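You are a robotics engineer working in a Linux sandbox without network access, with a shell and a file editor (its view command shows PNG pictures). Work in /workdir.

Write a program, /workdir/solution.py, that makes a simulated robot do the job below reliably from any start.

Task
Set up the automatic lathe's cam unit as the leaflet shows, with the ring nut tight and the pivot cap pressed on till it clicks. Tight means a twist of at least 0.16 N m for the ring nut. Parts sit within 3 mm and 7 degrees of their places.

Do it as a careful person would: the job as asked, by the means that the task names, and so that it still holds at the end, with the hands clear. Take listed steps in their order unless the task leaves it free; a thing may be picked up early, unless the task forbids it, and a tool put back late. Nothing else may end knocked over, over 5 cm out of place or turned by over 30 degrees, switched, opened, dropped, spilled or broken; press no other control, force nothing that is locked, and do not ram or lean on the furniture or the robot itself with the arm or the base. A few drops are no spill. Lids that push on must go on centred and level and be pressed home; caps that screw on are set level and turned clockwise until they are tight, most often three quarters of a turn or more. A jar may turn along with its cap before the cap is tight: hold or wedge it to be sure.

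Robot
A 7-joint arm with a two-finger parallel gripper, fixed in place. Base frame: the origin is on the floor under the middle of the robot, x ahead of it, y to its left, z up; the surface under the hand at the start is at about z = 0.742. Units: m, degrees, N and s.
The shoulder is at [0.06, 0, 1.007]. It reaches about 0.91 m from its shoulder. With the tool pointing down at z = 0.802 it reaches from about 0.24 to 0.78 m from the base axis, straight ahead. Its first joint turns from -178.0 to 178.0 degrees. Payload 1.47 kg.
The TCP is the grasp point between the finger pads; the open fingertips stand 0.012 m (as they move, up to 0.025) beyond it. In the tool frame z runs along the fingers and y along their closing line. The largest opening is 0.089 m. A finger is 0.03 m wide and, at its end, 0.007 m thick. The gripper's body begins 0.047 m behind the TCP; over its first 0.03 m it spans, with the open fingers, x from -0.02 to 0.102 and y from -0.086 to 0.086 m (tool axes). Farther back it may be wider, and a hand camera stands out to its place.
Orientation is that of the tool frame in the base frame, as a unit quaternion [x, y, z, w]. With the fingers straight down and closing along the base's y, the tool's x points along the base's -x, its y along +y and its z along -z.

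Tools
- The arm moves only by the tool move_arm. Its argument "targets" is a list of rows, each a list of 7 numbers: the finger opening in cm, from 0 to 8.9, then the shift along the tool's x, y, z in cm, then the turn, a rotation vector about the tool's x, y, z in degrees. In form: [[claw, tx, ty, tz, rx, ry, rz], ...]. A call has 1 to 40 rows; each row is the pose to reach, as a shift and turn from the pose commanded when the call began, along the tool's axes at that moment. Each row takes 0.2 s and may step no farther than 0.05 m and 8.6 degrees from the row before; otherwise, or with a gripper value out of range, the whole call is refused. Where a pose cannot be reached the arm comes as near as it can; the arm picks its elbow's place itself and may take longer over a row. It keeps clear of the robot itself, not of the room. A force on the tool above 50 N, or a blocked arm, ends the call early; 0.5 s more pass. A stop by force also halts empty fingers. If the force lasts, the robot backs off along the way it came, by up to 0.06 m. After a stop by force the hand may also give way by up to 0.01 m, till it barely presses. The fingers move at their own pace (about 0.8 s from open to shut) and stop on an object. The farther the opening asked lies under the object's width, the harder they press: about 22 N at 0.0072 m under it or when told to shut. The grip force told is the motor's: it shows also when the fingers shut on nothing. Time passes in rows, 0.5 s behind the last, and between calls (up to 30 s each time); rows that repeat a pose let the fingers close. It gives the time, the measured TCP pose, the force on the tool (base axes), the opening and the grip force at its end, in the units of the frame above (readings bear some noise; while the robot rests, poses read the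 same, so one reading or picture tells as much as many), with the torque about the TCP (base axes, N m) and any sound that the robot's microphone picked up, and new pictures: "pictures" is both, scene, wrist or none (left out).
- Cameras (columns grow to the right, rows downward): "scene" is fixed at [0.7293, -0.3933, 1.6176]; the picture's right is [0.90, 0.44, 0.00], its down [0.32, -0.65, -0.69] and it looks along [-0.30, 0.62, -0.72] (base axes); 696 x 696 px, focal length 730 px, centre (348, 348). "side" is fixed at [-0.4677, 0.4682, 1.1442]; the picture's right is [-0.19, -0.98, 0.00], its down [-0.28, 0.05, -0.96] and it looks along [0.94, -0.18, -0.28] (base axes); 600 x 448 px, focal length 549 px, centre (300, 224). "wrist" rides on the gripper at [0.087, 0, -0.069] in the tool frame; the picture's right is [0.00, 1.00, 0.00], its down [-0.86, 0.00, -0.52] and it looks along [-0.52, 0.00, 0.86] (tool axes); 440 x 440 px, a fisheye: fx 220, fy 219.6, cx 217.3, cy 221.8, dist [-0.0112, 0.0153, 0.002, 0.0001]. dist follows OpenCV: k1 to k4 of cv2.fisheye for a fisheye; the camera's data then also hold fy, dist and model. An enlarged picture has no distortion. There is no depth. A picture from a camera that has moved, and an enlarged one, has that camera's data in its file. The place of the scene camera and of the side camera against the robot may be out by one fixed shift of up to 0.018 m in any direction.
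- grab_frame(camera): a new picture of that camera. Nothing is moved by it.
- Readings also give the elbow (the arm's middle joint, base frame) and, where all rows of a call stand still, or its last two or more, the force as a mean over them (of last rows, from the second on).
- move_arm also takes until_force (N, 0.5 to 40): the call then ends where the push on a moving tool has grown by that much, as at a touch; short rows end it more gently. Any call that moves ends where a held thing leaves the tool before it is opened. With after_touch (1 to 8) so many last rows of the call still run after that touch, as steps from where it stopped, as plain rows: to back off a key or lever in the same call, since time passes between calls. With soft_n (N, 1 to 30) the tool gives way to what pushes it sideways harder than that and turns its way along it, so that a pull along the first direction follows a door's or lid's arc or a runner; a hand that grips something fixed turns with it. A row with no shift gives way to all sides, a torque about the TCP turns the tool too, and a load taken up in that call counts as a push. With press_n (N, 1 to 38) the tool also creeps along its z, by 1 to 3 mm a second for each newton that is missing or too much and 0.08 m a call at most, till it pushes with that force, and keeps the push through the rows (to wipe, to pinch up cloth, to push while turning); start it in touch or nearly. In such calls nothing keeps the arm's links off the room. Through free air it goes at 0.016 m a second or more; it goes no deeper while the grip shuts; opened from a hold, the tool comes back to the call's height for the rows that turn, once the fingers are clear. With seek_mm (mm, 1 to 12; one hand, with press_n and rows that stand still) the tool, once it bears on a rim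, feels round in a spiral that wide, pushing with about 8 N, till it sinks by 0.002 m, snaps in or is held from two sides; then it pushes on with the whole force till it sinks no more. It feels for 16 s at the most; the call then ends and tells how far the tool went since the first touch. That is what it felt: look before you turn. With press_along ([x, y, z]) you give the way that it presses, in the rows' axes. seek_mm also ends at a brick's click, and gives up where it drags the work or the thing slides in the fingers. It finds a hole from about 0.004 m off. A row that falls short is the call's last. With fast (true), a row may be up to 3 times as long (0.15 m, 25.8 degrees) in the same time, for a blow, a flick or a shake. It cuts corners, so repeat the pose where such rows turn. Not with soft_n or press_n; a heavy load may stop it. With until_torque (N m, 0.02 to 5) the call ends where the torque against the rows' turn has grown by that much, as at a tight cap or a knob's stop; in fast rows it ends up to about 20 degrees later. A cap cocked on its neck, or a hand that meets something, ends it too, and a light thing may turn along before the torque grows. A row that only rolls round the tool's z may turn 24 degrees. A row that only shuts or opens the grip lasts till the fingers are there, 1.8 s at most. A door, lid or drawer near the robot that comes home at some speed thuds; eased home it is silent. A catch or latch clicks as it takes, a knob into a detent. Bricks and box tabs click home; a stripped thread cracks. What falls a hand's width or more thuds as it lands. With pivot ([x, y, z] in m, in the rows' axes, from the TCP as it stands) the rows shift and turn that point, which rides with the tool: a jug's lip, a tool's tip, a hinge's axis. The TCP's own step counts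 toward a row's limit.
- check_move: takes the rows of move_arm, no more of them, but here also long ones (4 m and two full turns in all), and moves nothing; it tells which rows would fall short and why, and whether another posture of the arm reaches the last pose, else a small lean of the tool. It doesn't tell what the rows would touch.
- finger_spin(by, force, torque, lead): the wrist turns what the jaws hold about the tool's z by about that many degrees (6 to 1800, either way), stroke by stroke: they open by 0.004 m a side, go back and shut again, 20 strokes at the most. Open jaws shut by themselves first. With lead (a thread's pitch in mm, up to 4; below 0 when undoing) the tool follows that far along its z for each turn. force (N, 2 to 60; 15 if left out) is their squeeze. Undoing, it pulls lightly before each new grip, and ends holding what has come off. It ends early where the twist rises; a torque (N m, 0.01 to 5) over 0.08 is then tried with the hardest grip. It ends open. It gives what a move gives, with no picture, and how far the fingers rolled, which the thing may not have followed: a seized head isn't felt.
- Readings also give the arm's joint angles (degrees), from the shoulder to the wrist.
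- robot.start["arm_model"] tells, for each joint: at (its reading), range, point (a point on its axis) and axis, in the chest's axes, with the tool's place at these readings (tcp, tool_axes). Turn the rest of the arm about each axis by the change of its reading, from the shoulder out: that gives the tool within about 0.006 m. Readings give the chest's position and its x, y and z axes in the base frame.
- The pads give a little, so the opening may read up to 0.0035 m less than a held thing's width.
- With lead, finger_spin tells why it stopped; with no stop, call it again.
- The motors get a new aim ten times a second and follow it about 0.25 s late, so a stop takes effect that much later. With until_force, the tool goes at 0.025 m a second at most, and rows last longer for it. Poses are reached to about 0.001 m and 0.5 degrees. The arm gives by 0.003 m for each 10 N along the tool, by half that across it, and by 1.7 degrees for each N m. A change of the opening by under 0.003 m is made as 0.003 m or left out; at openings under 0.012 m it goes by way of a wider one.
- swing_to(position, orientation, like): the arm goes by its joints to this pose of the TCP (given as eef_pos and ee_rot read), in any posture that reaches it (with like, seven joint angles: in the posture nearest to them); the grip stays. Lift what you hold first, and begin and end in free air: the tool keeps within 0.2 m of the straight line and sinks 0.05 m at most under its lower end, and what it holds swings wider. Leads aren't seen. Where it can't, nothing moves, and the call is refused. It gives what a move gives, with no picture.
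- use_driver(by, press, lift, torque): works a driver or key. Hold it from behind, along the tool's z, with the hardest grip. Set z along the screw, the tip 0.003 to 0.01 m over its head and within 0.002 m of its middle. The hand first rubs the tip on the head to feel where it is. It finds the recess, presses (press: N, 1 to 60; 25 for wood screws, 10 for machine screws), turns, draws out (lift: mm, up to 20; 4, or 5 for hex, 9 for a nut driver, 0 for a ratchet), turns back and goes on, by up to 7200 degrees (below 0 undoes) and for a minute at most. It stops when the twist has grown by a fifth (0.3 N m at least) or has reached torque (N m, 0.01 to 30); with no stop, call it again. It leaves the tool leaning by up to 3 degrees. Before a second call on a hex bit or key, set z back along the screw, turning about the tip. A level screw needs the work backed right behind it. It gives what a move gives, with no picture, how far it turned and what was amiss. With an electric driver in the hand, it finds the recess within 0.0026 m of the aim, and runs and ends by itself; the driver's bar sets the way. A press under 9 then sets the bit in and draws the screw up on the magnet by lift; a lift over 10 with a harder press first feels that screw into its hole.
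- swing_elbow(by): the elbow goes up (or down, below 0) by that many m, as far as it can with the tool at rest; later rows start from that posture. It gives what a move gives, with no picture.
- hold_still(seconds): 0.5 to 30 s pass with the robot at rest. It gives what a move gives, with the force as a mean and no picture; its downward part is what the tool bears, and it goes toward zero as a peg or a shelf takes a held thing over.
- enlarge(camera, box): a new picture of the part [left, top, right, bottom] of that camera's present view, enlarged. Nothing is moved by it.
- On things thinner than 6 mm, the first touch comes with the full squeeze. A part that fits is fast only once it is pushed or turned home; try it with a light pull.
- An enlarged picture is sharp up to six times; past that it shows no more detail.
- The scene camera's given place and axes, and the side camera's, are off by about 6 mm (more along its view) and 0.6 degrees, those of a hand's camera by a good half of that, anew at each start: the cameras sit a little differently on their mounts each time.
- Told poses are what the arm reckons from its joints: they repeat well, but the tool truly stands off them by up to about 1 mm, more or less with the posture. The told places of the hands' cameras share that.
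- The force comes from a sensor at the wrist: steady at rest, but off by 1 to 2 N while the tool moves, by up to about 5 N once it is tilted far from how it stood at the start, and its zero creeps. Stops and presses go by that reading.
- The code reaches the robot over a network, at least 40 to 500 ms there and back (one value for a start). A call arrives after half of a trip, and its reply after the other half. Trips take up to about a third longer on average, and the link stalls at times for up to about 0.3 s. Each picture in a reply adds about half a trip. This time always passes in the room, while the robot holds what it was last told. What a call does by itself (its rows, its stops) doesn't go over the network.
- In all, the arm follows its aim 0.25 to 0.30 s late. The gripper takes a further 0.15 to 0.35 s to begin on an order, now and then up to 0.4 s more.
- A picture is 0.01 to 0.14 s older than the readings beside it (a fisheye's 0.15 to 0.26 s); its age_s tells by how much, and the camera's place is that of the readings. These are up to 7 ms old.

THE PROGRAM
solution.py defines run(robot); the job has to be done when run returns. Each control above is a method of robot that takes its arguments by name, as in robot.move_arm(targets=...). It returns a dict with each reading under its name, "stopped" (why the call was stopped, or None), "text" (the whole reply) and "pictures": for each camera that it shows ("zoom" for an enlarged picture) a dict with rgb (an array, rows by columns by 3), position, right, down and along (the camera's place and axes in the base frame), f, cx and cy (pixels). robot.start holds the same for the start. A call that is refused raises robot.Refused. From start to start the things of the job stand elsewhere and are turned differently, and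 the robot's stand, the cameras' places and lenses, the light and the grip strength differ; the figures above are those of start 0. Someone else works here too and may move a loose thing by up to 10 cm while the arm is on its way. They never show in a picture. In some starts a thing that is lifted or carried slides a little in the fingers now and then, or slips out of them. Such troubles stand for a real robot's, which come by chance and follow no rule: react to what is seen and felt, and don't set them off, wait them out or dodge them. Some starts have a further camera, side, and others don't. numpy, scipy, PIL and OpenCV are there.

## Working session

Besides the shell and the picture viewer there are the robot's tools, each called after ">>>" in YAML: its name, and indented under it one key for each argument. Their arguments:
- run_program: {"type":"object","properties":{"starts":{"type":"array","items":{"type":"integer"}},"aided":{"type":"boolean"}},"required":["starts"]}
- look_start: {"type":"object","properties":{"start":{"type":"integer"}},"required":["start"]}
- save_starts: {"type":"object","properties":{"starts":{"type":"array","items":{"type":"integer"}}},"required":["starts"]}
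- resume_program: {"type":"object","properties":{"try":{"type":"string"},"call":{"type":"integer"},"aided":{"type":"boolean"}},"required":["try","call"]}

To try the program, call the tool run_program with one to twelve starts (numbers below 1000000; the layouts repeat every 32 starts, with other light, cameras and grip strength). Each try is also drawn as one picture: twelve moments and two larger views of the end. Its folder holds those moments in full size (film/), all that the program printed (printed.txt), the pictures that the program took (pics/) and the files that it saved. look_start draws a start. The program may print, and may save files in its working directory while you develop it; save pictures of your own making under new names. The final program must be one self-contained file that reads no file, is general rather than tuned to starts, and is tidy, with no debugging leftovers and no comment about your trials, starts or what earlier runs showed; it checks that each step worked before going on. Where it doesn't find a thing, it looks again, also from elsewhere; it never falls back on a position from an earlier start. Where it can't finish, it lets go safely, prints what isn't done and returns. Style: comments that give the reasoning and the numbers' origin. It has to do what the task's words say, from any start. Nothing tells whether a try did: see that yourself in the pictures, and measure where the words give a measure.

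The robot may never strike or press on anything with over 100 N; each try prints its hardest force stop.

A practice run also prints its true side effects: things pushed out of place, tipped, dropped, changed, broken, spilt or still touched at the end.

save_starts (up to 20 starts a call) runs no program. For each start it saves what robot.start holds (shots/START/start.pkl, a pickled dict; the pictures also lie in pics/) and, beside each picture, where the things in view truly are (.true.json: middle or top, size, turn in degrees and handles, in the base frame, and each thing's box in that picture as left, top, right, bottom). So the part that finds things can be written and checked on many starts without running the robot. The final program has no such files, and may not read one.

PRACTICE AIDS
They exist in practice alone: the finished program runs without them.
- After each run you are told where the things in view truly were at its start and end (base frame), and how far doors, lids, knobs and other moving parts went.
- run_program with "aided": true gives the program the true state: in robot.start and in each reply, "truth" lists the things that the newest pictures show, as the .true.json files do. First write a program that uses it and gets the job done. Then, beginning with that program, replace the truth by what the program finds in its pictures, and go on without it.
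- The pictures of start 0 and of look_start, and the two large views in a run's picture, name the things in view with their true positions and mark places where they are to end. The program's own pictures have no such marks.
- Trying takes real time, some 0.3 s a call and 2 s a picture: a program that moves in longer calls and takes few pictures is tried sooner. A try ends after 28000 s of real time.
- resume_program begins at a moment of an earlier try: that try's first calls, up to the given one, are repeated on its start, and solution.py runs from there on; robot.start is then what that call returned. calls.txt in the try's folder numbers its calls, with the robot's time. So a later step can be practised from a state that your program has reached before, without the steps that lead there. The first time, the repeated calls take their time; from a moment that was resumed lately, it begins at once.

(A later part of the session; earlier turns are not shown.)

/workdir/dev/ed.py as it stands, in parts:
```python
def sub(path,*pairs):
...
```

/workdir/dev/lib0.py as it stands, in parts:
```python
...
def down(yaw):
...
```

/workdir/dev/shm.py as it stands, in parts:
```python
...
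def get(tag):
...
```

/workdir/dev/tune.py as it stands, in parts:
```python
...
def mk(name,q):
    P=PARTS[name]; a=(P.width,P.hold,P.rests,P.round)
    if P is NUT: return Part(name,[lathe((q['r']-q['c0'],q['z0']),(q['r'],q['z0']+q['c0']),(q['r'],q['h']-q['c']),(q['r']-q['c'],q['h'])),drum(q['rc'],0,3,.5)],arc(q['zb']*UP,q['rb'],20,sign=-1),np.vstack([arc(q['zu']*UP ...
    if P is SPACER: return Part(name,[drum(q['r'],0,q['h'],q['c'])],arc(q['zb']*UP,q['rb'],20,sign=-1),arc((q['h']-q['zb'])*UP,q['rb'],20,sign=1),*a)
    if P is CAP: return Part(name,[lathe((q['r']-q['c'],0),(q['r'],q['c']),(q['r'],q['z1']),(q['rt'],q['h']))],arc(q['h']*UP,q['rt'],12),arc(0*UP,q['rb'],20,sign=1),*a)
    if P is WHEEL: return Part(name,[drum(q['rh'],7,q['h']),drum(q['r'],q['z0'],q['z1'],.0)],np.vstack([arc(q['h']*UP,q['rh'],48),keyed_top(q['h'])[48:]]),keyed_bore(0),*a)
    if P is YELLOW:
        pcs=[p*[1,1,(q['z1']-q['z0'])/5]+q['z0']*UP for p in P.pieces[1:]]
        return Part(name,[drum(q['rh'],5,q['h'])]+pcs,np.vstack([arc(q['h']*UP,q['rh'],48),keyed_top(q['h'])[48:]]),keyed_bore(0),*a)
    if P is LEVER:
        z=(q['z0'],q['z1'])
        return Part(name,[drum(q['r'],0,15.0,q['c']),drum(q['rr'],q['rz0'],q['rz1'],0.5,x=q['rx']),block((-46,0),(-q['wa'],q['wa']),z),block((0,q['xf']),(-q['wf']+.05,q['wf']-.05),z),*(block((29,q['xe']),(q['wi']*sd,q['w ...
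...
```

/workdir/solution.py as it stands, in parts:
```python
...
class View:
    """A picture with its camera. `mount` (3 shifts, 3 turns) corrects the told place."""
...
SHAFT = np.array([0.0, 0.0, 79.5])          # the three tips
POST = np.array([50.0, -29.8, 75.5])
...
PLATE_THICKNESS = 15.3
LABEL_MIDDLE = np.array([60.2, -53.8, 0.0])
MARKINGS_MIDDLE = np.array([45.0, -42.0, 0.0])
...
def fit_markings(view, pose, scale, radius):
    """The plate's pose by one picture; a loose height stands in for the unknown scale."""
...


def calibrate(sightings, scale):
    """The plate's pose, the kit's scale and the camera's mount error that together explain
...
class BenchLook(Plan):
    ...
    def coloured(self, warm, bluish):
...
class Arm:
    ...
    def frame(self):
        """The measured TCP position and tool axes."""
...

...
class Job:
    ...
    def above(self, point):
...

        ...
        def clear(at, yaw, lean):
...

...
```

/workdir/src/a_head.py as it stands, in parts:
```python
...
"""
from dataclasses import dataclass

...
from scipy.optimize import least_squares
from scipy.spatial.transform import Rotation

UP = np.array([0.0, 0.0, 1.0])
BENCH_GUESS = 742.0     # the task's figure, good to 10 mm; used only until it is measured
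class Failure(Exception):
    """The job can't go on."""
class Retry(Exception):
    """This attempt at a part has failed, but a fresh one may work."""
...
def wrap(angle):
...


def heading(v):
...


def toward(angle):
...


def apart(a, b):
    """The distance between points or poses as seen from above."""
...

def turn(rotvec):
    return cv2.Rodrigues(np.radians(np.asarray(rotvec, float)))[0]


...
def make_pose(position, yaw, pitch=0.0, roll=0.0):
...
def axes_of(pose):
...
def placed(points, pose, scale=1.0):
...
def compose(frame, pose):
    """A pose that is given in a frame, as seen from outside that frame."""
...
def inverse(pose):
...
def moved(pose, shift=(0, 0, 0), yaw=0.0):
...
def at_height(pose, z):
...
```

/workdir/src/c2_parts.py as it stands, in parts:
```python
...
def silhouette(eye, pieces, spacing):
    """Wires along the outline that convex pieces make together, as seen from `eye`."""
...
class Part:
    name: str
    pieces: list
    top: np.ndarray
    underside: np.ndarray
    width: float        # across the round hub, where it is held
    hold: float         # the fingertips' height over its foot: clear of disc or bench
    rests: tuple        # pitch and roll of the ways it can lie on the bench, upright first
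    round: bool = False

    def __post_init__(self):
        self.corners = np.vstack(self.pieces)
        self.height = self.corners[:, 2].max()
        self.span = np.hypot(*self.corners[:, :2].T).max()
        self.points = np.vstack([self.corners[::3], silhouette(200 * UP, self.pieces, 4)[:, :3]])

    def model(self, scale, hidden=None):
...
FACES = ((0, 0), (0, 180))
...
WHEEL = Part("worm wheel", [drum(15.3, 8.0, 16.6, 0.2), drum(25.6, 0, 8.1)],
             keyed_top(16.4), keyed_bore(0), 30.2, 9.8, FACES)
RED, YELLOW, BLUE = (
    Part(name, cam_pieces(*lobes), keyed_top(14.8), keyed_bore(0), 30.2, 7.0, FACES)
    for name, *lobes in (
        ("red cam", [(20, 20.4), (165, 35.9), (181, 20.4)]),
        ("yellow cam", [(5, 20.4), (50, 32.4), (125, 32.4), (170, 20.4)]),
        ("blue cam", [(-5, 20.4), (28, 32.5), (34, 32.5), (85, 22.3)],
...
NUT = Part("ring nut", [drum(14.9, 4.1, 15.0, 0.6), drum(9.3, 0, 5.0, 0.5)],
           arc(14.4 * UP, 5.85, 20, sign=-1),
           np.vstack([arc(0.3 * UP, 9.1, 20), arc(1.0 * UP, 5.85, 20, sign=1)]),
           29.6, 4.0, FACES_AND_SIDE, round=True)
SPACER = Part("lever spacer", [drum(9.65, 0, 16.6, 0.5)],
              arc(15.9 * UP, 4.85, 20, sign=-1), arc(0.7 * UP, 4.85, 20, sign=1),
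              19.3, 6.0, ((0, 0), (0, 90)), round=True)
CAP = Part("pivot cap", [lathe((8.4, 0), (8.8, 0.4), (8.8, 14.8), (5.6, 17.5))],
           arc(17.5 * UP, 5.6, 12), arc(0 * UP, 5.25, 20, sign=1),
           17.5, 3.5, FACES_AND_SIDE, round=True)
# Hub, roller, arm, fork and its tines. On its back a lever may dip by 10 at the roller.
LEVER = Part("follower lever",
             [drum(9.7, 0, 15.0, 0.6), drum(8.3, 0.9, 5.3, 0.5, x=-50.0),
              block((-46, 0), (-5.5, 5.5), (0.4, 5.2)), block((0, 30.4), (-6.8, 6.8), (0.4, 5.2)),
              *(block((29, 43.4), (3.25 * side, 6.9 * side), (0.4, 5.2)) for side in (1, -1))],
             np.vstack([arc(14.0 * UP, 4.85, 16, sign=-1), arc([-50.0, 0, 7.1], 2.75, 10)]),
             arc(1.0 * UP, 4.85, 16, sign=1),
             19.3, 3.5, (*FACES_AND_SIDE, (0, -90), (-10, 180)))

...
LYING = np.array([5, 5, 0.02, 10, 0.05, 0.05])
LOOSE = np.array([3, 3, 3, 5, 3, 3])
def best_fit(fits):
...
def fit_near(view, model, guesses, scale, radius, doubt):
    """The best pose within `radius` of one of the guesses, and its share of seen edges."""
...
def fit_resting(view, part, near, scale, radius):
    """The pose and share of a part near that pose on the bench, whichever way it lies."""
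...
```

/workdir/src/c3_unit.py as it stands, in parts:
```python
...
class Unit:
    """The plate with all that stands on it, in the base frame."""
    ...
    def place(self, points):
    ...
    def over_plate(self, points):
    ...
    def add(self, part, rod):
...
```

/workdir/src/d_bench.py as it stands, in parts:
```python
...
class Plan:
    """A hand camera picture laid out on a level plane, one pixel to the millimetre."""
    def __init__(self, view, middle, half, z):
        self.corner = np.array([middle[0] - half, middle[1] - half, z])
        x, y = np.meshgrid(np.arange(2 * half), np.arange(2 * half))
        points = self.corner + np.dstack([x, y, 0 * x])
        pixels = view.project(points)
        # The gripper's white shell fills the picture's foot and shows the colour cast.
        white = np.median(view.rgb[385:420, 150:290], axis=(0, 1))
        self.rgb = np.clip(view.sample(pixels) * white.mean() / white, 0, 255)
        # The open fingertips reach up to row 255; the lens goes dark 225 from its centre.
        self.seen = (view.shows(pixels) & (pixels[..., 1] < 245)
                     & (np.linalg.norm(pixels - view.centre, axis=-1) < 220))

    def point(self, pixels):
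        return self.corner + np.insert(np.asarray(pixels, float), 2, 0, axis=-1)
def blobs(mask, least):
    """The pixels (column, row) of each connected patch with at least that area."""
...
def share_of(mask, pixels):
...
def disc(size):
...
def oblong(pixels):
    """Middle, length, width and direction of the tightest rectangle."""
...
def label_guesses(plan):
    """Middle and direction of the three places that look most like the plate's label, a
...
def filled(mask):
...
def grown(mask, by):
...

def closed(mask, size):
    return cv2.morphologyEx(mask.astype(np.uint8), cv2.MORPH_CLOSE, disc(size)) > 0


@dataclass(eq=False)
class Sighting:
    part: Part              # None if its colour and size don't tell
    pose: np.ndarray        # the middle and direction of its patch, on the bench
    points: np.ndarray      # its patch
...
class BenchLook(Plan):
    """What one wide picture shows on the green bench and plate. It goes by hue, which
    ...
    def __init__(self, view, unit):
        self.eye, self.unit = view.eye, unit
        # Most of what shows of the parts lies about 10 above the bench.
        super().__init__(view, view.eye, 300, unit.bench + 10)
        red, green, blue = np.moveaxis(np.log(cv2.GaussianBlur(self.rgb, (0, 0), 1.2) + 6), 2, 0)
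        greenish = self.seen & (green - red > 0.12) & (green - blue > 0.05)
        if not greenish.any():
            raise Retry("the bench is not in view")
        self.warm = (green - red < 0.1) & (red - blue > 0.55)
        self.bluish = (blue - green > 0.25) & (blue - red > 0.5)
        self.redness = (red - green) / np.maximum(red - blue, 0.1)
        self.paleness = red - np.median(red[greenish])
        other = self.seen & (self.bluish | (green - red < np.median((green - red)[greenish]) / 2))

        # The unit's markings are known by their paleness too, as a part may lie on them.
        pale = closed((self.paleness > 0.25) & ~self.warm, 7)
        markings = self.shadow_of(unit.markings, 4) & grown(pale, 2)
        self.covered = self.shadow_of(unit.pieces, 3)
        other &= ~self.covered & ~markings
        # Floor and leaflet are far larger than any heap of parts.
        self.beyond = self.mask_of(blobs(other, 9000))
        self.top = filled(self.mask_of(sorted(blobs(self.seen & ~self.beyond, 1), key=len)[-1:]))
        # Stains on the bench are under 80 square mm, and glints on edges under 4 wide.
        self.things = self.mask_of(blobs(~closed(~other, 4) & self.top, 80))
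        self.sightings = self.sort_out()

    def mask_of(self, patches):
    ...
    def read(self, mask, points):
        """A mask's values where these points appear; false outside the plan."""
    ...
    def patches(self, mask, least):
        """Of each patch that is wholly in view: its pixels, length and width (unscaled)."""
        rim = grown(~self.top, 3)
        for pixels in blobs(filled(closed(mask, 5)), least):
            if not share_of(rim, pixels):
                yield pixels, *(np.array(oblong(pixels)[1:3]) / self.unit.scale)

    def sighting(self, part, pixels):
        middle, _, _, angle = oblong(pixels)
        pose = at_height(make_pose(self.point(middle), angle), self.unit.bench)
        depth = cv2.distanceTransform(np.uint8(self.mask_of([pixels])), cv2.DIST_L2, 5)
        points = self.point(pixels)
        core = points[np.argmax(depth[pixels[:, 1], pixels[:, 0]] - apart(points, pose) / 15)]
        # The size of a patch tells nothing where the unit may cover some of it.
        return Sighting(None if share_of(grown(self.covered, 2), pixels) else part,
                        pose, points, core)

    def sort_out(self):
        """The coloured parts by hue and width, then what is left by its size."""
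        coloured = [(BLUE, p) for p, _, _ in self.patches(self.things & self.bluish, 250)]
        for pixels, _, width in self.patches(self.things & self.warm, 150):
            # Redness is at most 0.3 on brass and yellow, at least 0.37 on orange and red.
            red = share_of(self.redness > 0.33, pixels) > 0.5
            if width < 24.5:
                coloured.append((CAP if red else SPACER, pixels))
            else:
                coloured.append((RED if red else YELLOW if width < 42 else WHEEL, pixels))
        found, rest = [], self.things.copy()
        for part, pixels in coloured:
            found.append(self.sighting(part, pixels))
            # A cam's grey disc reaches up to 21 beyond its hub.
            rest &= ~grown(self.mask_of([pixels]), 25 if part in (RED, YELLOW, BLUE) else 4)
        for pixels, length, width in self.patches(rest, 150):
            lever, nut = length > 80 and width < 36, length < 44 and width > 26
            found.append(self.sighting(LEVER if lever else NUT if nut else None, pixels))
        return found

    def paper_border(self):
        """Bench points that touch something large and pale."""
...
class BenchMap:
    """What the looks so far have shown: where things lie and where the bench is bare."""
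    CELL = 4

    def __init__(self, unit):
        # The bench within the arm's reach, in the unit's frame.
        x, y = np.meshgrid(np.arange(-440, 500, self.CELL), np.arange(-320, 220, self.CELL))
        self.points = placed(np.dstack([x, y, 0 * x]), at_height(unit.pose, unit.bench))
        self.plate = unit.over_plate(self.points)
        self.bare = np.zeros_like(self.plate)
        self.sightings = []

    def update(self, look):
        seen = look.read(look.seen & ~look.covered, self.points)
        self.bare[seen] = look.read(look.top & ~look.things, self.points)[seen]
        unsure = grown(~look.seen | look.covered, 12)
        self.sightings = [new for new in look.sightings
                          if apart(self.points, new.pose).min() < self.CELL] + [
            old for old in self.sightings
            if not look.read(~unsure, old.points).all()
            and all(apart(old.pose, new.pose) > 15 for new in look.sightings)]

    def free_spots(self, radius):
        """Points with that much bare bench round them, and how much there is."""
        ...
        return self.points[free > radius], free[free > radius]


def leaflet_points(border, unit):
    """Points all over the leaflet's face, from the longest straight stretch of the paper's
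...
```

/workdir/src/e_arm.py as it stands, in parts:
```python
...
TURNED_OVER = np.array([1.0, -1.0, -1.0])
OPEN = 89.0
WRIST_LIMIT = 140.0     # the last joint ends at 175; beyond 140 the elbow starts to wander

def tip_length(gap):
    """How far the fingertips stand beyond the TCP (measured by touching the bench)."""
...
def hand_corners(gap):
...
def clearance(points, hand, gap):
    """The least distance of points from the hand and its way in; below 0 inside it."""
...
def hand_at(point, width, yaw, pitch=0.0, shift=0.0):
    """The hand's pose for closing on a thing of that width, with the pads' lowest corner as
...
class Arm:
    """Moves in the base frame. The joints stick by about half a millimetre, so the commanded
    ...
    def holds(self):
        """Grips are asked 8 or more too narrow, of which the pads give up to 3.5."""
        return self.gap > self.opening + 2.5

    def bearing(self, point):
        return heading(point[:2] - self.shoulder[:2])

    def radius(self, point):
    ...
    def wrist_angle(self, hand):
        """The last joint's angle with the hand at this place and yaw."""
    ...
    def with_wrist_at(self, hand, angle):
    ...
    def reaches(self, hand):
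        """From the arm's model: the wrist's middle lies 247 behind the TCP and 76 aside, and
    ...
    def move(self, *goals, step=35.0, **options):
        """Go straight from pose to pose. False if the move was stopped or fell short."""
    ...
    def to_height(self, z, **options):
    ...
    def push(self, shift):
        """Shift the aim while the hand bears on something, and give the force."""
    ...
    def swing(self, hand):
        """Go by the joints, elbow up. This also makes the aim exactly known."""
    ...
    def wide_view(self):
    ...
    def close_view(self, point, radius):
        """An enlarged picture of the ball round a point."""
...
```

View /workdir/view/sh.png

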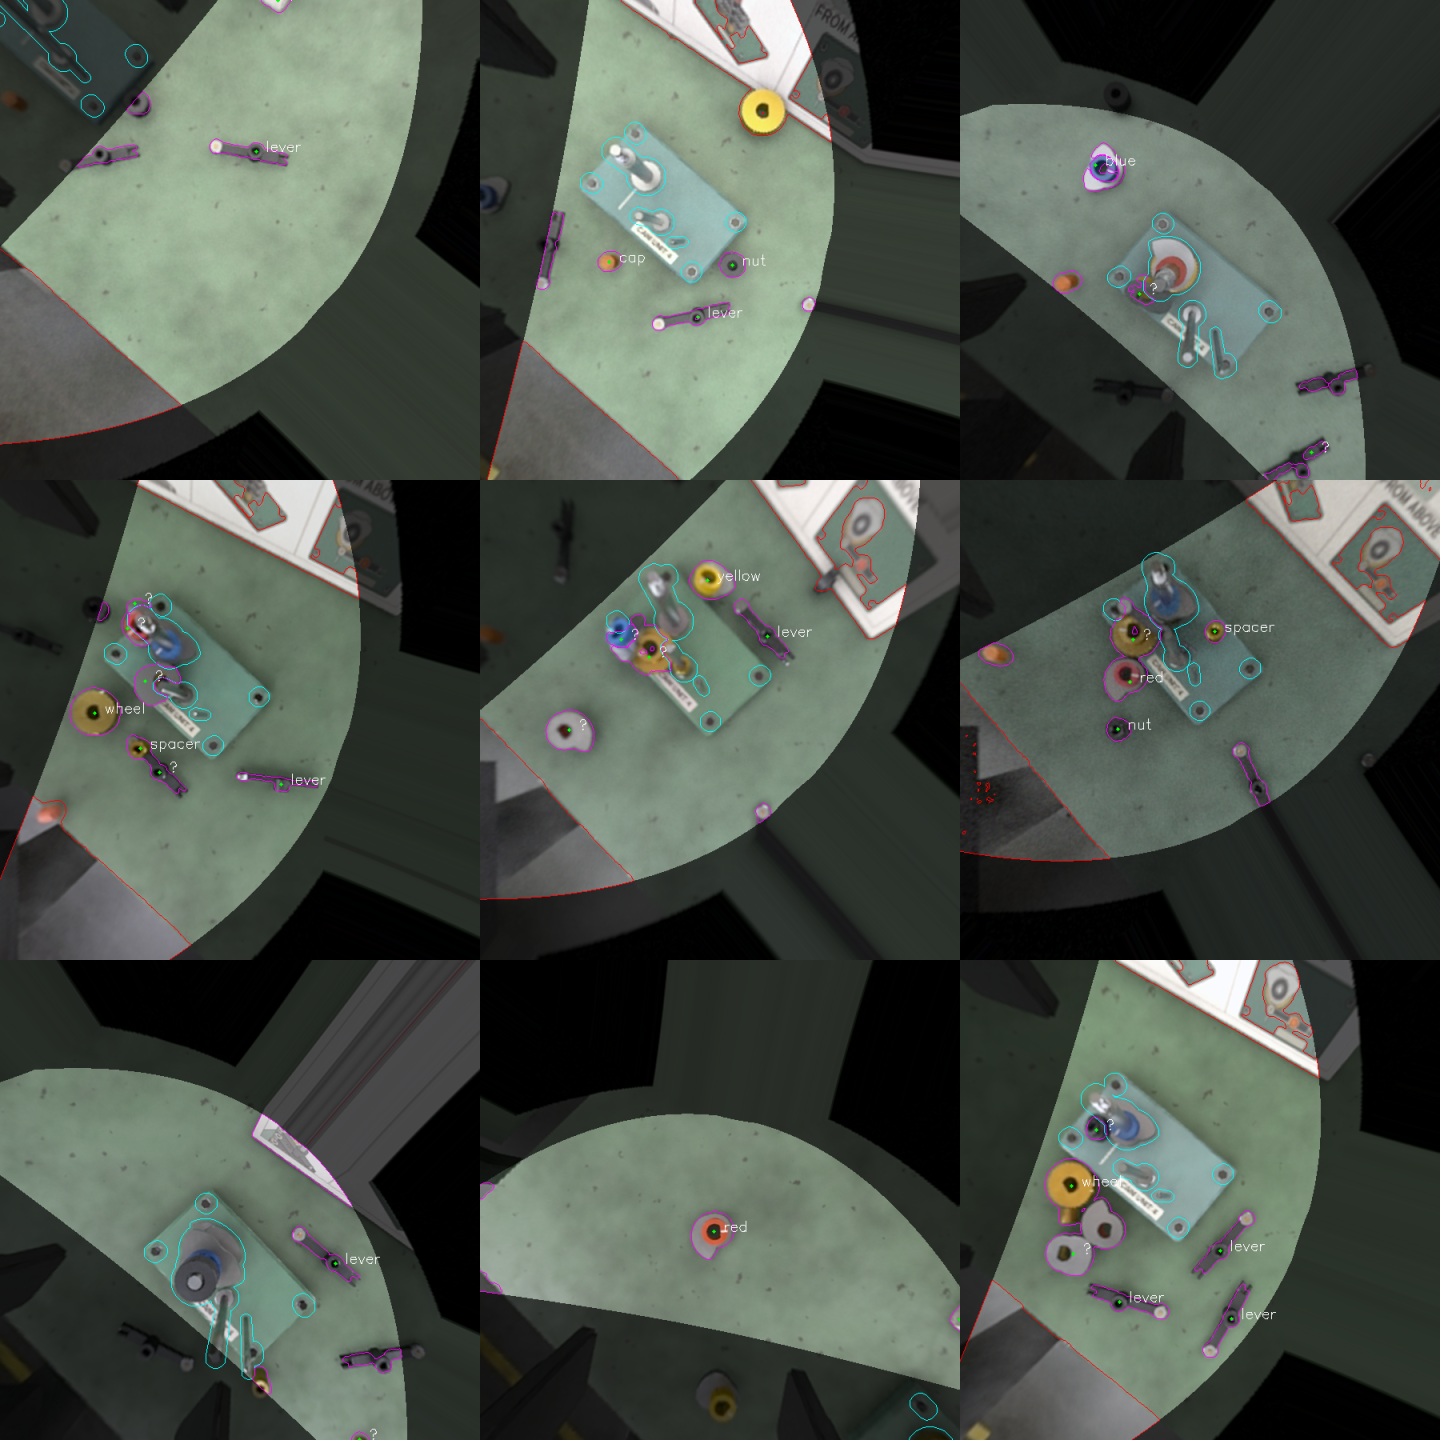

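```bash
cd /workdir && cat > /tmp/e.py <<'E'
import sys; sys.path.insert(0,'dev')
from ed import sub
sub('src/d_bench.py','''                     & (np.linalg.norm(pixels - view.centre, axis=-1) < 220))
''','''                     & (np.linalg.norm(pixels - view.centre, axis=-1) < 220))
        self.seen[[0, -1]] = self.seen[:, [0, -1]] = False
''',
'''@dataclass(eq=False)
class Sighting:
    part: Part              # None if its colour and size don't tell
''','''# The parts by their hue; a cam on its back shows only grey steel.
REDDISH, YELLOWISH, GREYISH = (RED, CAP), (WHEEL, YELLOW, SPACER), (NUT, LEVER, RED, YELLOW, BLUE)


@dataclass(eq=False)
class Sighting:
    kinds: tuple            # what it can be by its hue
    part: Part              # which of them by its size; None if that doesn't tell
''',
'''        # Stains on the bench are under 80 square mm, and glints on edges under 4 wide.
        self.things = self.mask_of(blobs(~closed(~other, 4) & self.top, 80))
''','''        # A part that has rolled up to one of them shows as a bulge in its border.
        bulges = self.beyond & ~opened(filled(self.beyond), 61) & ~grown(pale, 2)
        bulges = self.mask_of(p for p in blobs(opened(bulges, 8), 150)
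                              if oblong(p)[1] < 125 and share_of(grown(self.top, 2), p) > 0.05)
        # Stains on the bench are under 80 square mm, and glints on edges under 4 wide.
        self.things = bulges | self.mask_of(blobs(opened(other, 4) & self.top, 80))
''',
'''def closed(mask, size):''','''def opened(mask, size):
    return cv2.morphologyEx(mask.astype(np.uint8), cv2.MORPH_OPEN, disc(size)) > 0


def closed(mask, size):''',
'rim = grown(~self.top, 3)','rim = grown(~self.seen, 3)',
'def sighting(self, part, pixels):','def sighting(self, kinds, part, pixels):',
'''        return Sighting(None if share_of(grown(self.covered, 2), pixels) else part,
''','''        return Sighting(kinds, None if share_of(grown(self.covered, 2), pixels) else part,
''',
'''        coloured = [(BLUE, p) for p, _, _ in self.patches(self.things & self.bluish, 250)]
''','''        found = [((BLUE,), BLUE, p) for p, _, _ in self.patches(self.things & self.bluish, 250)]
''',
'''            red = share_of(self.redness > 0.33, pixels) > 0.5
            if width < 24.5:
                coloured.append((CAP if red else SPACER, pixels))
            else:
                coloured.append((RED if red else YELLOW if width < 42 else WHEEL, pixels))
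        found, rest = [], self.things.copy()
        for part, pixels in coloured:
            found.append(self.sighting(part, pixels))
''','''            if share_of(self.redness > 0.33, pixels) > 0.5:
                found.append((REDDISH, CAP if width < 24.5 else RED, pixels))
            else:
                part = SPACER if width < 24.5 else YELLOW if width < 42 else WHEEL
                found.append((YELLOWISH, part, pixels))
        rest = self.things.copy()
        for _, part, pixels in found:
''',
'''            found.append(self.sighting(LEVER if lever else NUT if nut else None, pixels))
        return found
''','''            found.append((GREYISH, LEVER if lever else NUT if nut else None, pixels))
        return [self.sighting(*patch) for patch in found]
''',
'CELL = 4','CELL = 3',
'''        self.bare = np.zeros_like(self.plate)
''','''        self.bare, self.taken = np.zeros_like(self.plate), np.zeros_like(self.plate)
''',
'''        unsure =''','''        self.taken[seen] = look.read(look.things, self.points)[seen]
        unsure =''')
s=open('src/d_bench.py').read().replace('opened(other, 4)','opened(other, 3)').replace('under 4 wide','under 3 wide').replace('opened(bulges, 8)','opened(bulges, 7)'); open('src/d_bench.py','w').write(s)
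sub('src/a_head.py','from scipy.spatial.transform','from scipy.spatial import cKDTree\nfrom scipy.spatial.transform',
'def turn(rotvec):','''def apart_from_all(points, others):
    """Each point's distance from the nearest of the others, as seen from above."""
    return cKDTree(others[:, :2]).query(points[:, :2])[0]


def turn(rotvec):''')
sub('src/c2_parts.py','''    width: float        # across the round hub, where it is held
''','','30.2, 9.8, FACES','9.8, FACES','30.2, 7.0, FACES','7.0, FACES','29.6, 4.0,','4.0,','19.3, 6.0,','6.0,','17.5, 3.5,','3.5,','19.3, 3.5,','3.5,')
E
python3 /tmp/e.py
cat > src/f_scout.py <<'E'
# ---------------------------------------------------------------- finding things

TRAVEL = 155.0          # the TCP over the bench: the hand then clears all that stands on it
LOOSE_HEIGHT = 19.0     # of the tallest part on the bench, the cap
# Where to look at the bench from, in the unit's frame: x, y and the camera's side. The
# first four see most of it.
STATIONS = [(-180, -50, 180), (45, -50, 180), (45, -50, 0), (270, -50, 0),
            (340, 70, 45), (45, 70, 90), (-260, 70, 135), (-360, -110, 180),
            (45, -200, 180), (45, -200, 0), (440, -110, 0)]
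# A model in the right pose has 0.7 or more of its wires on edges, in a wrong one up to 0.6.
GOOD_FIT = 0.62


def first_sight_of_unit(arm, scene):
    """Look for the plate's label, first where the scene camera is aimed."""
    plate = BENCH_GUESS + PLATE_THICKNESS
    aim = scene.eye + scene.axes[:, 2] * (BENCH_GUESS - scene.eye[2]) / scene.axes[2, 2]
    for aside in (0, 20, -20, 45, -45):
        bearing = arm.bearing(aim) + aside
        spot = np.array([*arm.shoulder[:2], BENCH_GUESS]) + 400 * toward(bearing)
        arm.swing(make_pose(spot + 230 * UP, bearing, -25))
        plan = Plan(arm.wide_view(), spot + 150 * toward(bearing), 300, plate)
        for middle, angle in label_guesses(plan):
            view = arm.close_view(middle, 90)
            guesses = [(make_pose(middle - s * turn(a * UP) @ LABEL_MIDDLE, a), s)
                       for a in (angle, angle + 180) for s in (0.88, 0.94, 1.0, 1.06, 1.12)]
            pose, share, scale = best_fit((*fit_markings(view, guess, s, 6), s)
                                          for guess, s in guesses)
            # The label alone, as when it is taken the wrong way round, makes up 0.71.
            if share > 0.85:
                ratio = (plate - view.eye[2]) / (pose[2] - view.eye[2])
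                at = view.eye + ratio * (pose[:3] - view.eye)
                return view, make_pose(at, pose[3]), scale * ratio
    raise Failure("the cam unit is nowhere to be seen")


def measure_unit(arm, scene):
    """Views with the hand turned and pitched both ways tell the camera's mount error from
    the plate's place."""
    view, pose, scale = first_sight_of_unit(arm, scene)
    sightings = [(view, pose)]
    for at, side, pitch in (((45, -90, 150), 90, -10), ((45, -55, 150), 0, -20),
                            ((45, -55, 140), 0, 15), ((45, -55, 140), 180, 15),
                            ((45, -55, 150), 180, -20)):
        arm.move(make_pose(placed(at, pose), pose[3] + side, pitch))
        view = arm.close_view(placed(MARKINGS_MIDDLE, pose, scale), 75)
        seen, share = fit_markings(view, pose, scale, 25)
        if share > GOOD_FIT:
            sightings.append((view, seen))
    pose, scale, arm.mount, miss = calibrate(sightings, scale)
    if len(sightings) < 5 or miss > 0.5:
        raise Failure("the views of the cam unit don't agree")
    return Unit(pose, scale)


class Scout:
    """Takes the hand camera to where it can tell a part's pose."""

    def __init__(self, arm, unit):
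        self.arm, self.unit, self.map = arm, unit, BenchMap(unit)
        self.visits = []        # the places where the present part has been sought
        self.leaflet = np.zeros((0, 3))
        border = [self.look_from(station).paper_border() for station in STATIONS[:4]]
        self.leaflet = leaflet_points(np.vstack(border), unit.pose)

    def fixed_points(self, *without):
        """Points on the leaflet, on the plate and on all that stands on it, but these rods."""
        return np.vstack([self.leaflet, *(points for rod, group in self.unit.points.items()
                                          if rod not in without for points in group)])

    def obstacles(self, own):
        """Points on all that is near a loose thing, given by its own points."""
        loose = self.map.points[self.map.taken] + LOOSE_HEIGHT * UP
        # Blur and slant make a thing's patch up to 7 larger than the thing.
        points = np.vstack([loose[apart_from_all(loose, own) > 8], self.fixed_points()])
        return points[apart(points, own.mean(0)) < 200]

    def hover(self, point, yaw, height=TRAVEL):
        """Go over a point, fingers down, as near as the arm and the leaflet allow."""
        arm, hand = self.arm, at_height(make_pose(point[:3], yaw), self.unit.bench + height)
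        hand = arm.with_wrist_at(hand, np.clip(arm.wrist_angle(hand), -125, 125))
        while arm.radius(hand) > 400 and (not arm.reaches(hand)
                                          or clearance(self.leaflet, hand, OPEN) < 15):
            hand = moved(hand, -5 * toward(arm.bearing(hand)))
        arm.opening = OPEN
        arm.move(hand)

    def look(self):
        look = BenchLook(self.arm.wide_view(), self.unit)
        self.map.update(look)
        return look

    def look_from(self, station):
        x, y, side = station
        self.hover(placed((x, y, 0), self.unit.pose), self.unit.pose[3] + side, 215)
        return self.look()

    def look_around(self):
        """Look to both sides of the hand, as after a part has fallen."""
        at = self.arm.aim
        for side in sorted((90, -90), key=lambda a: abs(a + self.arm.wrist_angle(at))):
            self.hover(at, self.arm.bearing(at) + side, 215)
            self.look()

    def doubt(self, part, sighting):
        """How little a sighting promises: 0 if it looks like the part, 1 if it might be it,
        3 if it looks like another one; each earlier visit to its place adds 1."""
        looks = 0 if sighting.part is part else 1 if sighting.part is None else 3
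        # Whatever has fallen onto the plate is in the way and comes first.
        return (looks + sum(apart(sighting.pose, at) < 10 for at in self.visits)
                - 2 * self.unit.over_plate(sighting.core))

    def find(self, part, loose_parts):
        """A sighting of the part and its pose; no pose if it doesn't lie flat on the bench."""
        arm, stations = self.arm, list(STATIONS)
        for _ in range(3 * len(STATIONS)):
            lead = min((s for s in self.map.sightings if part in s.kinds), default=None,
                       key=lambda s: (self.doubt(part, s), apart(s.pose, arm.aim)))
            if stations and (lead is None or self.doubt(part, lead) > 2):
                stations.sort(key=lambda s: apart(self.unit.place((*s[:2], 0)), arm.aim))
                self.look_from(stations.pop(0))
                continue
            if lead is None:
                break
            # It may have been moved since: look again, with the camera right over it.
            yaw = arm.bearing(lead.pose)
            self.hover(lead.pose[:3] - 50 * toward(yaw), yaw)
            self.map.sightings.remove(lead)
            near = [s for s in self.look().sightings if apart(s.pose, lead.pose) < 25
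                    and part in s.kinds and s.part in (part, None, lead.part)]
            if not near:
                continue
            sighting = min(near, key=lambda s: apart(s.pose, lead.pose))
            self.visits.append(sighting.pose)
            kinds = [part] if sighting.part is part else set(sighting.kinds) & set(loose_parts)
            pose, share, kind = self.examine(sighting, kinds, yaw)
            if share > GOOD_FIT and kind is part:
                return sighting, pose
            if share <= GOOD_FIT and sighting.part in (part, None):
                return sighting, None
        raise Failure(f"the {part.name} is nowhere to be seen")

    def examine(self, sighting, kinds, yaw):
        """The best of these parts' fits; a slanting view tells best which way up one lies."""
        self.hover(sighting.pose[:3] + 45 * toward(yaw), yaw)
        view = self.arm.close_view(sighting.pose[:3] + 8 * UP, max(k.span for k in kinds) + 14)
        return best_fit((*fit_resting(view, kind, sighting.pose, self.unit.scale, 14), kind)
                        for kind in kinds)

    def pose_between_fingers(self, part, expected, doubt):
        """The pose and share of a part that the pads flank or hold."""
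        arm, scale = self.arm, self.unit.scale
        view = arm.close_view(expected[:3] + 5 * UP, part.span + 12)
        to_hand = inverse(arm.pose)
        model = part.model(scale, lambda p: np.abs(placed(p, to_hand)[:, 1]) > arm.gap / 2)
        fits = [refine(view, model, expected, scale, doubt)]
        guesses = [moved(expected, z * UP, a) for z in range(-8, 7, 2) if abs(z) <= 3 * doubt[2]
                   for a in ((0,) if part.round else (-4, 0, 4))]
        pose, share = fit_near(view, model, guesses, scale, 8, doubt)
        # That it has stayed in place is the likelier case.
        pose, share = (pose, share) if share > fits[0][1] + 0.05 else fits[0]
        if part.round:
            pose = compose(pose, make_pose(0 * UP, expected[3] - pose[3]))
        return pose, share

    def pose_on_rod(self, part, rod):
        """The pose of a part on its rod, seated or caught higher up; None if it isn't there."""
        arm, unit, seat = self.arm, self.unit, self.unit.seat(rod)
        # From in front of the plate neither stack hides the other.
        yaw = unit.pose[3] + (0 if arm.wrist_angle(arm.aim) > 0 else 180)
        self.hover(placed((25, -140, 0), unit.pose) - 60 * toward(yaw), yaw)

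        def behind_rod(points):
            ahead, aside, _ = ((points - seat[:3]) @ turn(heading(view.eye - seat[:3]) * UP)).T
            return (ahead < 0) & (np.abs(aside) < rod.radius + 1)

        model = part.model(unit.scale, behind_rod)
        room = unit.place(rod.tip)[2] - seat[2]
        for top, yaws in ((0, [0]), (room, [0] if part.round else range(0, 360, 6))):
            view = arm.close_view(seat[:3] + (10 + top / 2) * UP, part.span + 10 + top / 2)
            guesses = [moved(seat, z * UP, a) for z in np.arange(0, top + 1, 2) for a in yaws]
            # The rod holds it to half a mm, which makes the picture tell its height.
            pose, share = fit_near(view, model, guesses, unit.scale, 4 if top else 0,
                                   LOOSE if top else np.array([0.3, 0.3, 2, 5, 1, 1]))
            if share > GOOD_FIT:
                return pose
        return None


E
cat > src/g_job.py <<'E'
# ---------------------------------------------------------------- choosing a grip

PLAY = 14.0             # how much wider than a thing the fingers are as they come down on it
# Pitches of the hand, each with a shift of the pads (see hand_at).
STRAIGHT = [(0, shift) for shift in (0, -4, 4, -8, 8)]
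SLANTING = [(pitch, -9 * np.sign(pitch)) for pitch in range(-45, 46, 5) if pitch]
CAMERA_LOW = 35.0       # the pitch at which the camera is 7 over the bench with the pads on it


@dataclass(eq=False)
class Grip:
    hand: np.ndarray
    width: float
    fuss: float         # upright, centred grips across the narrowest side are the surest


def grips_on(points, at, yaws, stances):
    """Grips on a thing, given by its points, with the pads round `at` and no lower."""
    for yaw in yaws:
        x, y, z = placed(points, inverse(make_pose(at, yaw))).T
        y = y[(np.abs(x) < 17) & (z > 0)]
        middle, width = at + (y.max() + y.min()) / 2 * toward(yaw + 90), np.ptp(y)
        for pitch, shift in stances if width < OPEN - PLAY else ():
            yield Grip(hand_at(middle, width, yaw, pitch, shift), width,
                       width / 2 + (abs(pitch) / 5 if pitch else abs(shift) / 2.5))


def merit(arm, grip, obstacles):
    """Above 0 if the arm can take this grip and keep clear; the more room, the higher."""
    wrist = abs(arm.wrist_angle(grip.hand))
    if wrist > WRIST_LIMIT or not arm.reaches(moved(grip.hand, 125 * UP)):
        return -np.inf
    free = clearance(obstacles, grip.hand, grip.width + PLAY)
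    return free - 1.5 if free < 1.5 else 60 + min(free, 8) - wrist / 100 - grip.fuss


def best_grip(arm, grips, obstacles, least=0.0):
    merits = {grip: merit(arm, grip, obstacles) for grip in grips}
    return max((grip for grip in merits if merits[grip] > least), key=merits.get, default=None)


def upright(pose):
    return axes_of(pose)[2, 2] > 0.7


# ---------------------------------------------------------------- the job

STEPS = [(WHEEL, SHAFT), (RED, SHAFT), (YELLOW, SHAFT), (BLUE, SHAFT), (NUT, SHAFT),
         (SPACER, POST), (LEVER, POST), (LEVER, POST), (LEVER, POST), (CAP, POST)]
ATTEMPTS = 16           # at each step; moving a part into the open or turning it up is one
ALL_ROUND = np.arange(0, 360, 10)
# Shifts and turns to try where a part catches on a rim: the chamfers take up half a mm.
NUDGES = [(0 * UP, 0.0)] * 2 + [(r * toward(a + 40 * r), twist * (-1) ** k)
                                for r, twist in ((0.7, 0.0), (0.7, 1.5), (1.4, 0.0), (2.1, 0.0))
                                for k, a in enumerate((0, 180, 60, 240, 120, 300))]


class Job:
    def __init__(self, arm, unit):
        self.arm, self.unit, self.scout = arm, unit, Scout(arm, unit)
        self.load = None        # points on what the fingers hold, in the hand's frame
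        self.at_rod = False     # whether the present attempt has got as far as the rod

    # ------------------------------------------------------------ planning

    def points_on(self, part, pose):
        return placed(part.points, pose, self.unit.scale)

    def grip_point(self, part, pose):
        """Upright parts are held by the hub; others round their middle, 2 over the bench."""
        if upright(pose):
            return placed(part.hold * UP, pose, self.unit.scale)
        return at_height(compose(pose, make_pose(part.height / 2 * UP, 0)), self.unit.bench + 2)[:3]

    def seating_grip(self, part, pose, rod, obstacles):
        """The best straight grip that also suits the seat, and the seat; None if there is none."""
        arm, fixed = self.arm, self.scout.fixed_points(rod)
        yaws = pose[3] + (np.array([0, 180]) if part is LEVER else ALL_ROUND)
        grips = grips_on(self.points_on(part, pose), self.grip_point(part, pose), yaws, STRAIGHT)
        seats = [self.unit.seat(rod)]
        if part.round:
            grips = filter(None, [best_grip(arm, grips, obstacles)])
            seats = [moved(seats[0], yaw=a) for a in ALL_ROUND]
        merits = {}
        for grip in grips:
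            for k, seat in enumerate(seats):
                there = replace(grip, hand=compose(seat, compose(inverse(pose), grip.hand)))
                merits[grip, k] = min(merit(arm, grip, obstacles), merit(arm, there, fixed))
        grip, k = max(merits, key=merits.get, default=(None, 0))
        return (grip, seats[k]) if merits.get((grip, k), 0) > 0 else None

    def turning_grip(self, part, pose, obstacles):
        """The best grip from which a tipped part can be turned up; None if there is none."""
        on_side = abs(axes_of(pose)[2, 2]) < 0.7
        if on_side and part is LEVER:
            yaws, stance = pose[3] + np.array([0, 180]), (0, 0)
        elif on_side:
            # The camera goes to the part's top end, and the spacer's ends are alike.
            top = heading(axes_of(pose)[:, 2])
            yaws, stance = [top, top + 180 * (part is SPACER)], (CAMERA_LOW, 0)
        else:
            yaws, stance = pose[3] + ALL_ROUND, (CAMERA_LOW, 0 if part.round else -5)
        grips = grips_on(self.points_on(part, pose), self.grip_point(part, pose), yaws, [stance])
        return best_grip(self.arm, grips, obstacles)

    def any_grip(self, points, places, yaw):
        """The best grip at one of these places. It may be tight, as the way down is felt."""
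        grips = [grip for at in places
                 for grip in grips_on(points, at, yaw + ALL_ROUND, STRAIGHT + SLANTING)]
        grip = best_grip(self.arm, grips, self.scout.obstacles(points), least=-6)
        if grip is None:
            raise Retry("the hand can't get at it")
        return grip

    # ------------------------------------------------------------ handling

    def approach(self, grip):
        arm = self.arm
        arm.opening = grip.width + PLAY
        top = max(self.unit.bench + TRAVEL, grip.hand[2] + 30)
        if not (arm.move(at_height(grip.hand, top))
                and arm.move(moved(grip.hand, 30 * UP), step=15)):
            raise Retry("the way to it is blocked")

    def close_on(self, grip, points):
        arm = self.arm
        if not arm.move(grip.hand, step=3, until_force=5):
            # The fingers have met something, and they grow longer as they close.
            arm.to_height(arm.pose[2] + 2.5)
        arm.grip(grip.width - 12)
        self.check_grip()
        self.load = placed(points, inverse(arm.pose))
        self.scout.map.clear(points)

    def check_grip(self):
        if not self.arm.holds():
            raise Retry("it is not in the fingers")

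    def let_go(self, by=8):
        """Open, draw back along the fingers and rise; the swing puts the elbow up again."""
        arm = self.arm
        self.load = None
        arm.grip(arm.gap + by)
        back = compose(arm.aim, make_pose(30 * UP, 0))
        top = max(self.unit.bench + TRAVEL, back[2])
        arm.move(back, at_height(back, top), step=15)
        if np.abs(arm.aim[4:]).max() > 5:
            arm.move(make_pose(arm.aim[:3], arm.aim[3]))

    def lifted(self, hand, fixed):
        """A pose raised or lowered till hand and load keep 10 from all under them."""
        load = placed(self.load, hand)
        under = fixed[apart_from_all(fixed, load) < 14, 2]
        top = under.max(initial=self.unit.bench + LOOSE_HEIGHT)
        hand = moved(hand, (top + 10 - load[:, 2].min()) * UP)
        while hand[2] < self.unit.bench + TRAVEL and clearance(fixed, hand, self.arm.gap) < 10:
            hand = moved(hand, 5 * UP)
        return hand

    def carry(self, goal):
        """Take the load over to a pose of the hand, no higher than the way calls for: what
        slips out then doesn't fall far."""
        arm, fixed = self.arm, self.scout.fixed_points()
        way = [arm.aim, *arm.way(arm.aim, at_height(goal, arm.aim[2]), 20)]
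        needed = np.array([self.lifted(hand, fixed)[2] for hand in way])
        # Climb by 25 a row and be up one row early, as the arm cuts corners.
        rows = np.arange(len(way))
        heights = (needed - 25 * np.maximum(np.abs(rows - rows[:, None]) - 1, 0)).max(1)
        free = heights[0] < arm.aim[2] + 3 or arm.to_height(heights[0], step=5, until_force=15)
        free = free and arm.move(*map(at_height, way[1:], heights[1:]))
        self.check_grip()
        if not free:
            raise Retry("the way is blocked")

    def carry_into_the_open(self, rod, wrist_angles, suits=lambda hand: True):
        """Take the load over bare bench near a rod, with the wrist at one of these angles
        (None: as it is), if possible so that the hand's pose suits."""
        arm, unit = self.arm, self.unit
        load = placed(self.load, arm.aim)
        size = apart(load, load.mean(0)).max()
        spots, free = self.scout.map.free_spots(size + 10)
        cost = ((apart(spots, arm.aim) + 2 * apart(spots, unit.place(rod.tip))) / 15
                - np.minimum(free, size + 30)
                + np.maximum(np.abs(arm.radius(spots) - 530) - 130, 0)     # easy reach
                + np.maximum(110 - apart_from_all(spots, self.scout.leaflet), 0))
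        hands = []
        while len(hands) < 120 and np.isfinite(cost).any():
            spot = spots[cost.argmin()]
            cost[apart(spots, spot) < 25] = np.inf
            for angle in wrist_angles:
                hand = arm.with_wrist_at(make_pose(spot, *arm.aim[3:]),
                                         arm.wrist_angle(arm.aim) if angle is None else angle)
                load = placed(self.load, hand)
                hands.append(moved(hand, spot - [*load.mean(0)[:2], load[:, 2].min()]))
        if not hands:
            raise Retry("no bare bench is in sight")
        hand = next(filter(suits, hands), None)
        self.carry(hands[0] if hand is None else hand)
        return hand is not None

    def lowest(self, hand, *things):
        """A pose raised or lowered till these points in the hand's frame touch the bench."""
        return moved(hand, (self.unit.bench - placed(np.vstack(things), hand)[:, 2].min()) * UP)

    def set_down(self):
        arm = self.arm
        if arm.move(moved(self.lowest(arm.aim, self.load), 6 * UP), step=3, until_force=4):
            arm.move(self.lowest(arm.aim, hand_corners(arm.gap)), step=1, until_force=4)
        pose = at_height(arm.aim, self.unit.bench)
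        self.let_go()
        self.scout.hover(pose[:3] - 50 * toward(arm.aim[3]), arm.aim[3])
        self.scout.look()

    def turn_up(self, part, pose, rod):
        """Turn a tipped part in the fingers toward upright, and let it go over the bench.
        Round parts get a quarter turn at a time. Flat ones fall onto their foot from 60
        degrees short of it, which the hand gives between its two limits of pitch."""
        arm, scout, wider = self.arm, self.scout, 20
        sideways = axes_of(pose)[:, 2] @ axes_of(arm.aim)[:, 1]
        if abs(sideways) > 0.7:
            tilt = (0, 50 * np.sign(sideways))
        else:
            tilt = (CAMERA_LOW - (90 if part.round else 120), 0)
        corners = (self.load, hand_corners(arm.gap), hand_corners(arm.gap + wider))
        fixed = scout.fixed_points()
        loose = scout.map.points[scout.map.taken] + LOOSE_HEIGHT * UP

        def tilted(hand):
            return moved(self.lowest(make_pose(hand[:3], hand[3], *tilt), *corners), 2 * UP)

        def suits(hand):
            # The wrist and the forearm, which are 50 in radius, come down low as well.
            wrist = placed(247 * UP, tilted(hand))
            forearm = wrist - np.outer((0, 70, 140), toward(arm.bearing(wrist)))
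            near = np.vstack([fixed, loose[apart(loose, hand) < 200]])
            return (apart_from_all(forearm, fixed).min() > 90 and arm.reaches(tilted(hand))
                    and apart(wrist, self.unit.place(POST.tip)) < 450
                    and clearance(fixed, moved(hand, 25 * UP), arm.gap) > 10
                    and clearance(near, tilted(hand), arm.gap + wider) > 10)

        # With the hand pitched to the side, not outward, the wrist stays above the hand.
        if not self.carry_into_the_open(rod, (90, -90) if tilt[0] else (0,), suits):
            self.set_down()
            return
        way = arm.way(arm.aim, tilted(arm.aim), 20)
        if not arm.move(*(moved(self.lowest(hand, *corners), 25 * UP) for hand in way)):
            raise Retry("it couldn't be turned up")
        arm.move(way[-1], step=3, until_force=6)
        self.let_go(wider)
        scout.look_around()

    # ------------------------------------------------------------ assembling

    def fetch(self, part, rod, loose_parts):
        """Pick a part up the way that it can be seated, and give its pose in the hand and
        its seat. If it doesn't lie so, put it better and give None."""
        arm, scout = self.arm, self.scout
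        sighting, pose = scout.find(part, loose_parts)
        if pose is None:
            # It lies on the plate or leans on something: take its patch for its shape.
            levels = self.unit.bench, self.unit.pose[2]
            flat = sighting.points[::3] * [1, 1, 0]
            points = np.vstack([flat + levels[0] * UP, flat + (levels[1] + LOOSE_HEIGHT) * UP])
            places = [np.array([*sighting.core[:2], z + 2]) for z in levels]
            grip = self.any_grip(points, places, sighting.pose[3])
            self.approach(grip)
            self.close_on(grip, points)
            self.carry_into_the_open(rod, [None])
            return self.set_down()

        def plan_for(pose):
            obstacles = scout.obstacles(self.points_on(part, pose))
            if upright(pose):
                return self.seating_grip(part, pose, rod, obstacles)
            return self.turning_grip(part, pose, obstacles)

        plan, points = plan_for(pose), self.points_on(part, pose)
        if plan and upright(pose):
            return self.pick(part, pose, plan[0]), plan[1]
        # 4 higher up, the pads clear a lever's arm and may take its hub from any side.
        places = self.grip_point(part, pose) + np.outer((0, 4)[:1 + (part is LEVER)], UP)
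        grip = plan or self.any_grip(points, places, pose[3])
        self.approach(grip)
        self.close_on(grip, points)
        if plan:
            return self.turn_up(part, pose, rod)
        held = compose(inverse(arm.pose), pose)
        self.carry_into_the_open(rod, (None, 0, 90, -90), lambda at: plan_for(compose(at, held)))
        return self.set_down()

    def pick(self, part, pose, grip):
        """Grip an upright part, with a last look on the way down. Gives its pose in the hand."""
        self.approach(grip)
        seen, share = self.scout.pose_between_fingers(part, pose, LYING)
        if share < 0.45:
            raise Retry("it is no longer where it was")
        hand = moved(grip.hand, seen[:3] - pose[:3], wrap(seen[3] - pose[3]))
        self.close_on(replace(grip, hand=hand), self.points_on(part, seen))
        seen, _ = self.scout.pose_between_fingers(part, seen, LYING)
        return self.in_hand(seen)

    def in_hand(self, pose):
        """A pose in the hand's frame. Tilts under 1.5 are within the fits' scatter."""
        held = compose(inverse(self.arm.pose), pose)
        return held if np.hypot(*held[4:]) > 1.5 else make_pose(held[:3], held[3])

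    def held_now(self, part, held):
        """A held part's pose in the hand by a new look, as it may have slid."""
        pose, share = self.scout.pose_between_fingers(part, compose(self.arm.pose, held), LOOSE)
        self.check_grip()
        now = self.in_hand(pose)
        if share < 0.45:
            return held
        if abs(now[2] - held[2]) < 1.5:
            # So small a change in depth is the picture's error, along its line of sight.
            sight = now[:3] - CAMERA
            now = moved(now, sight * (held[2] - now[2]) / sight[2])
        return now

    def thread(self, part, held, rod, seat):
        """Lower a held part from over its rod as far as it goes. False if it won't go on."""
        arm, tip = self.arm, self.unit.place(rod.tip)[2]
        # The nut drops 3 to 4 onto its thread; the others are past all rims 6 over the seat.
        enough, goal = (tip - 2, tip - 5) if part is NUT else (seat[2] + 8, seat[2] + 6)
        for k, (shift, twist) in enumerate(NUDGES):
            if k:
                arm.to_height(arm.pose[2] + 3)
                held = self.held_now(part, held) if k % 6 == 1 else held
            hand = compose(moved(at_height(seat, goal), shift, twist), inverse(held))
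            if k:
                arm.move(at_height(hand, arm.aim[2]))
            arm.move(hand, step=2, until_force=6)
            self.check_grip()
            if compose(arm.pose, held)[2] < enough:
                break
        else:
            return False
        if part is not NUT:
            # The gripper's body must stay over the tip: a low part may drop the last bit.
            arm.to_height(max(hand[2] - 9, tip - 46), step=1, until_force=4)
        return True

    def put_on(self, part, rod, caught, loose_parts):
        """Take a part from the bench, or from where it has caught on its rod, down to its
        seat. False if it has been put back on the bench instead."""
        arm = self.arm
        if caught is None:
            fetched = self.fetch(part, rod, loose_parts)
            if fetched is None:
                return False
            first, seat = fetched
            # Turn the hand and check the grip while still low, beside the plate.
            self.carry_into_the_open(rod, [arm.wrist_angle(compose(seat, inverse(first)))])
            held = self.held_now(part, first)
            depth = -held[2] - tip_length(arm.gap) - part.hold * self.unit.scale
            if max(abs(depth), apart(held, first), np.hypot(*held[4:])) > 3:
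                self.set_down()
                return False
        else:
            plan = self.seating_grip(part, caught, rod, self.scout.fixed_points(rod))
            if plan is None:
                raise Failure(f"the hand can't get at the {part.name} on its rod")
            held, seat = self.pick(part, caught, plan[0]), plan[1]
        self.at_rod = True
        self.carry(compose(seat, inverse(held)))
        if not self.thread(part, held, rod, seat):
            self.carry_into_the_open(rod, [None])
            self.set_down()
            return False
        return True

    def tighten(self, seat, foot):
        """Run the nut down from that height till the twist is 0.25 N m: safely over the
        0.16 asked. Its thread's pitch is 1.5, so it takes about seven turns."""
        arm, width = self.arm, 2 * NUT.span * self.unit.scale
        # The wrist starts from -70, which leaves it room for the strokes.
        home = arm.with_wrist_at(hand_at(self.grip_point(NUT, seat), width, 0), -70)
        start = moved(home, (foot - seat[2]) * UP)
        arm.grip(width + 8)
        arm.move(at_height(start, arm.aim[2]), start, step=15)
        for _ in range(8):
            arm.call("finger_spin", by=720, force=15, torque=0.25, lead=1.5)
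            stop, arm.aim = arm.reading["stopped"], arm.pose
            if stop and "torque asked" in stop and arm.pose[2] < home[2] + 4:
                return
            if stop:
                # Stiff this high up, it may be cocked: give it a turn back.
                arm.call("finger_spin", by=-360, force=15, lead=-1.5)
                arm.aim = arm.pose
            if arm.pose[2] < home[2]:
                # The hand follows the pitch even if the nut doesn't; keep it off the cam.
                arm.move(home)
        raise Retry("it doesn't come tight")

    def press_cap(self, seat):
        """Press on the cap's top with shut fingers, as they would slide down its sides."""
        arm = self.arm
        top = arm.with_wrist_at(hand_at(seat[:3] + CAP.height * self.unit.scale * UP, 0, 0),
                                arm.wrist_angle(arm.aim))
        arm.grip(arm.gap + 8)
        arm.move(at_height(top, max(top[2] + 10, arm.aim[2])), step=15)
        arm.grip(0)
        arm.move(moved(top, 10 * UP), step=15)
        arm.move(moved(top, 3 * UP), step=3, until_force=6)
        zero, force = arm.rest(), np.zeros(3)
        # A step adds 3.5 N; push fits take up to 35. The arm gives sideways under the
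        # push, by 0.2 mm for each newton that it then feels there.
        while not arm.has_heard("snap"):
            if force[2] > 42 or arm.aim[2] < top[2] - 40 or arm.pose[2] < top[2] - 6:
                raise Retry("it doesn't click")
            force = arm.push(np.array([*0.2 * force[:2], -2])) - zero
        arm.move(moved(top, 8 * UP), step=5)

    def sits(self, part, pose, seat, within):
        """Whether a part is that near its seat; 5 degrees is inside the 7 that are allowed."""
        return pose is not None and (np.linalg.norm(pose[:3] - seat[:3]) < within
                                     and (part.round or abs(wrap(pose[3] - seat[3])) < 5))

    def do_step(self, part, rod, loose_parts):
        """Seat a part and make it fast, and see that it sits."""
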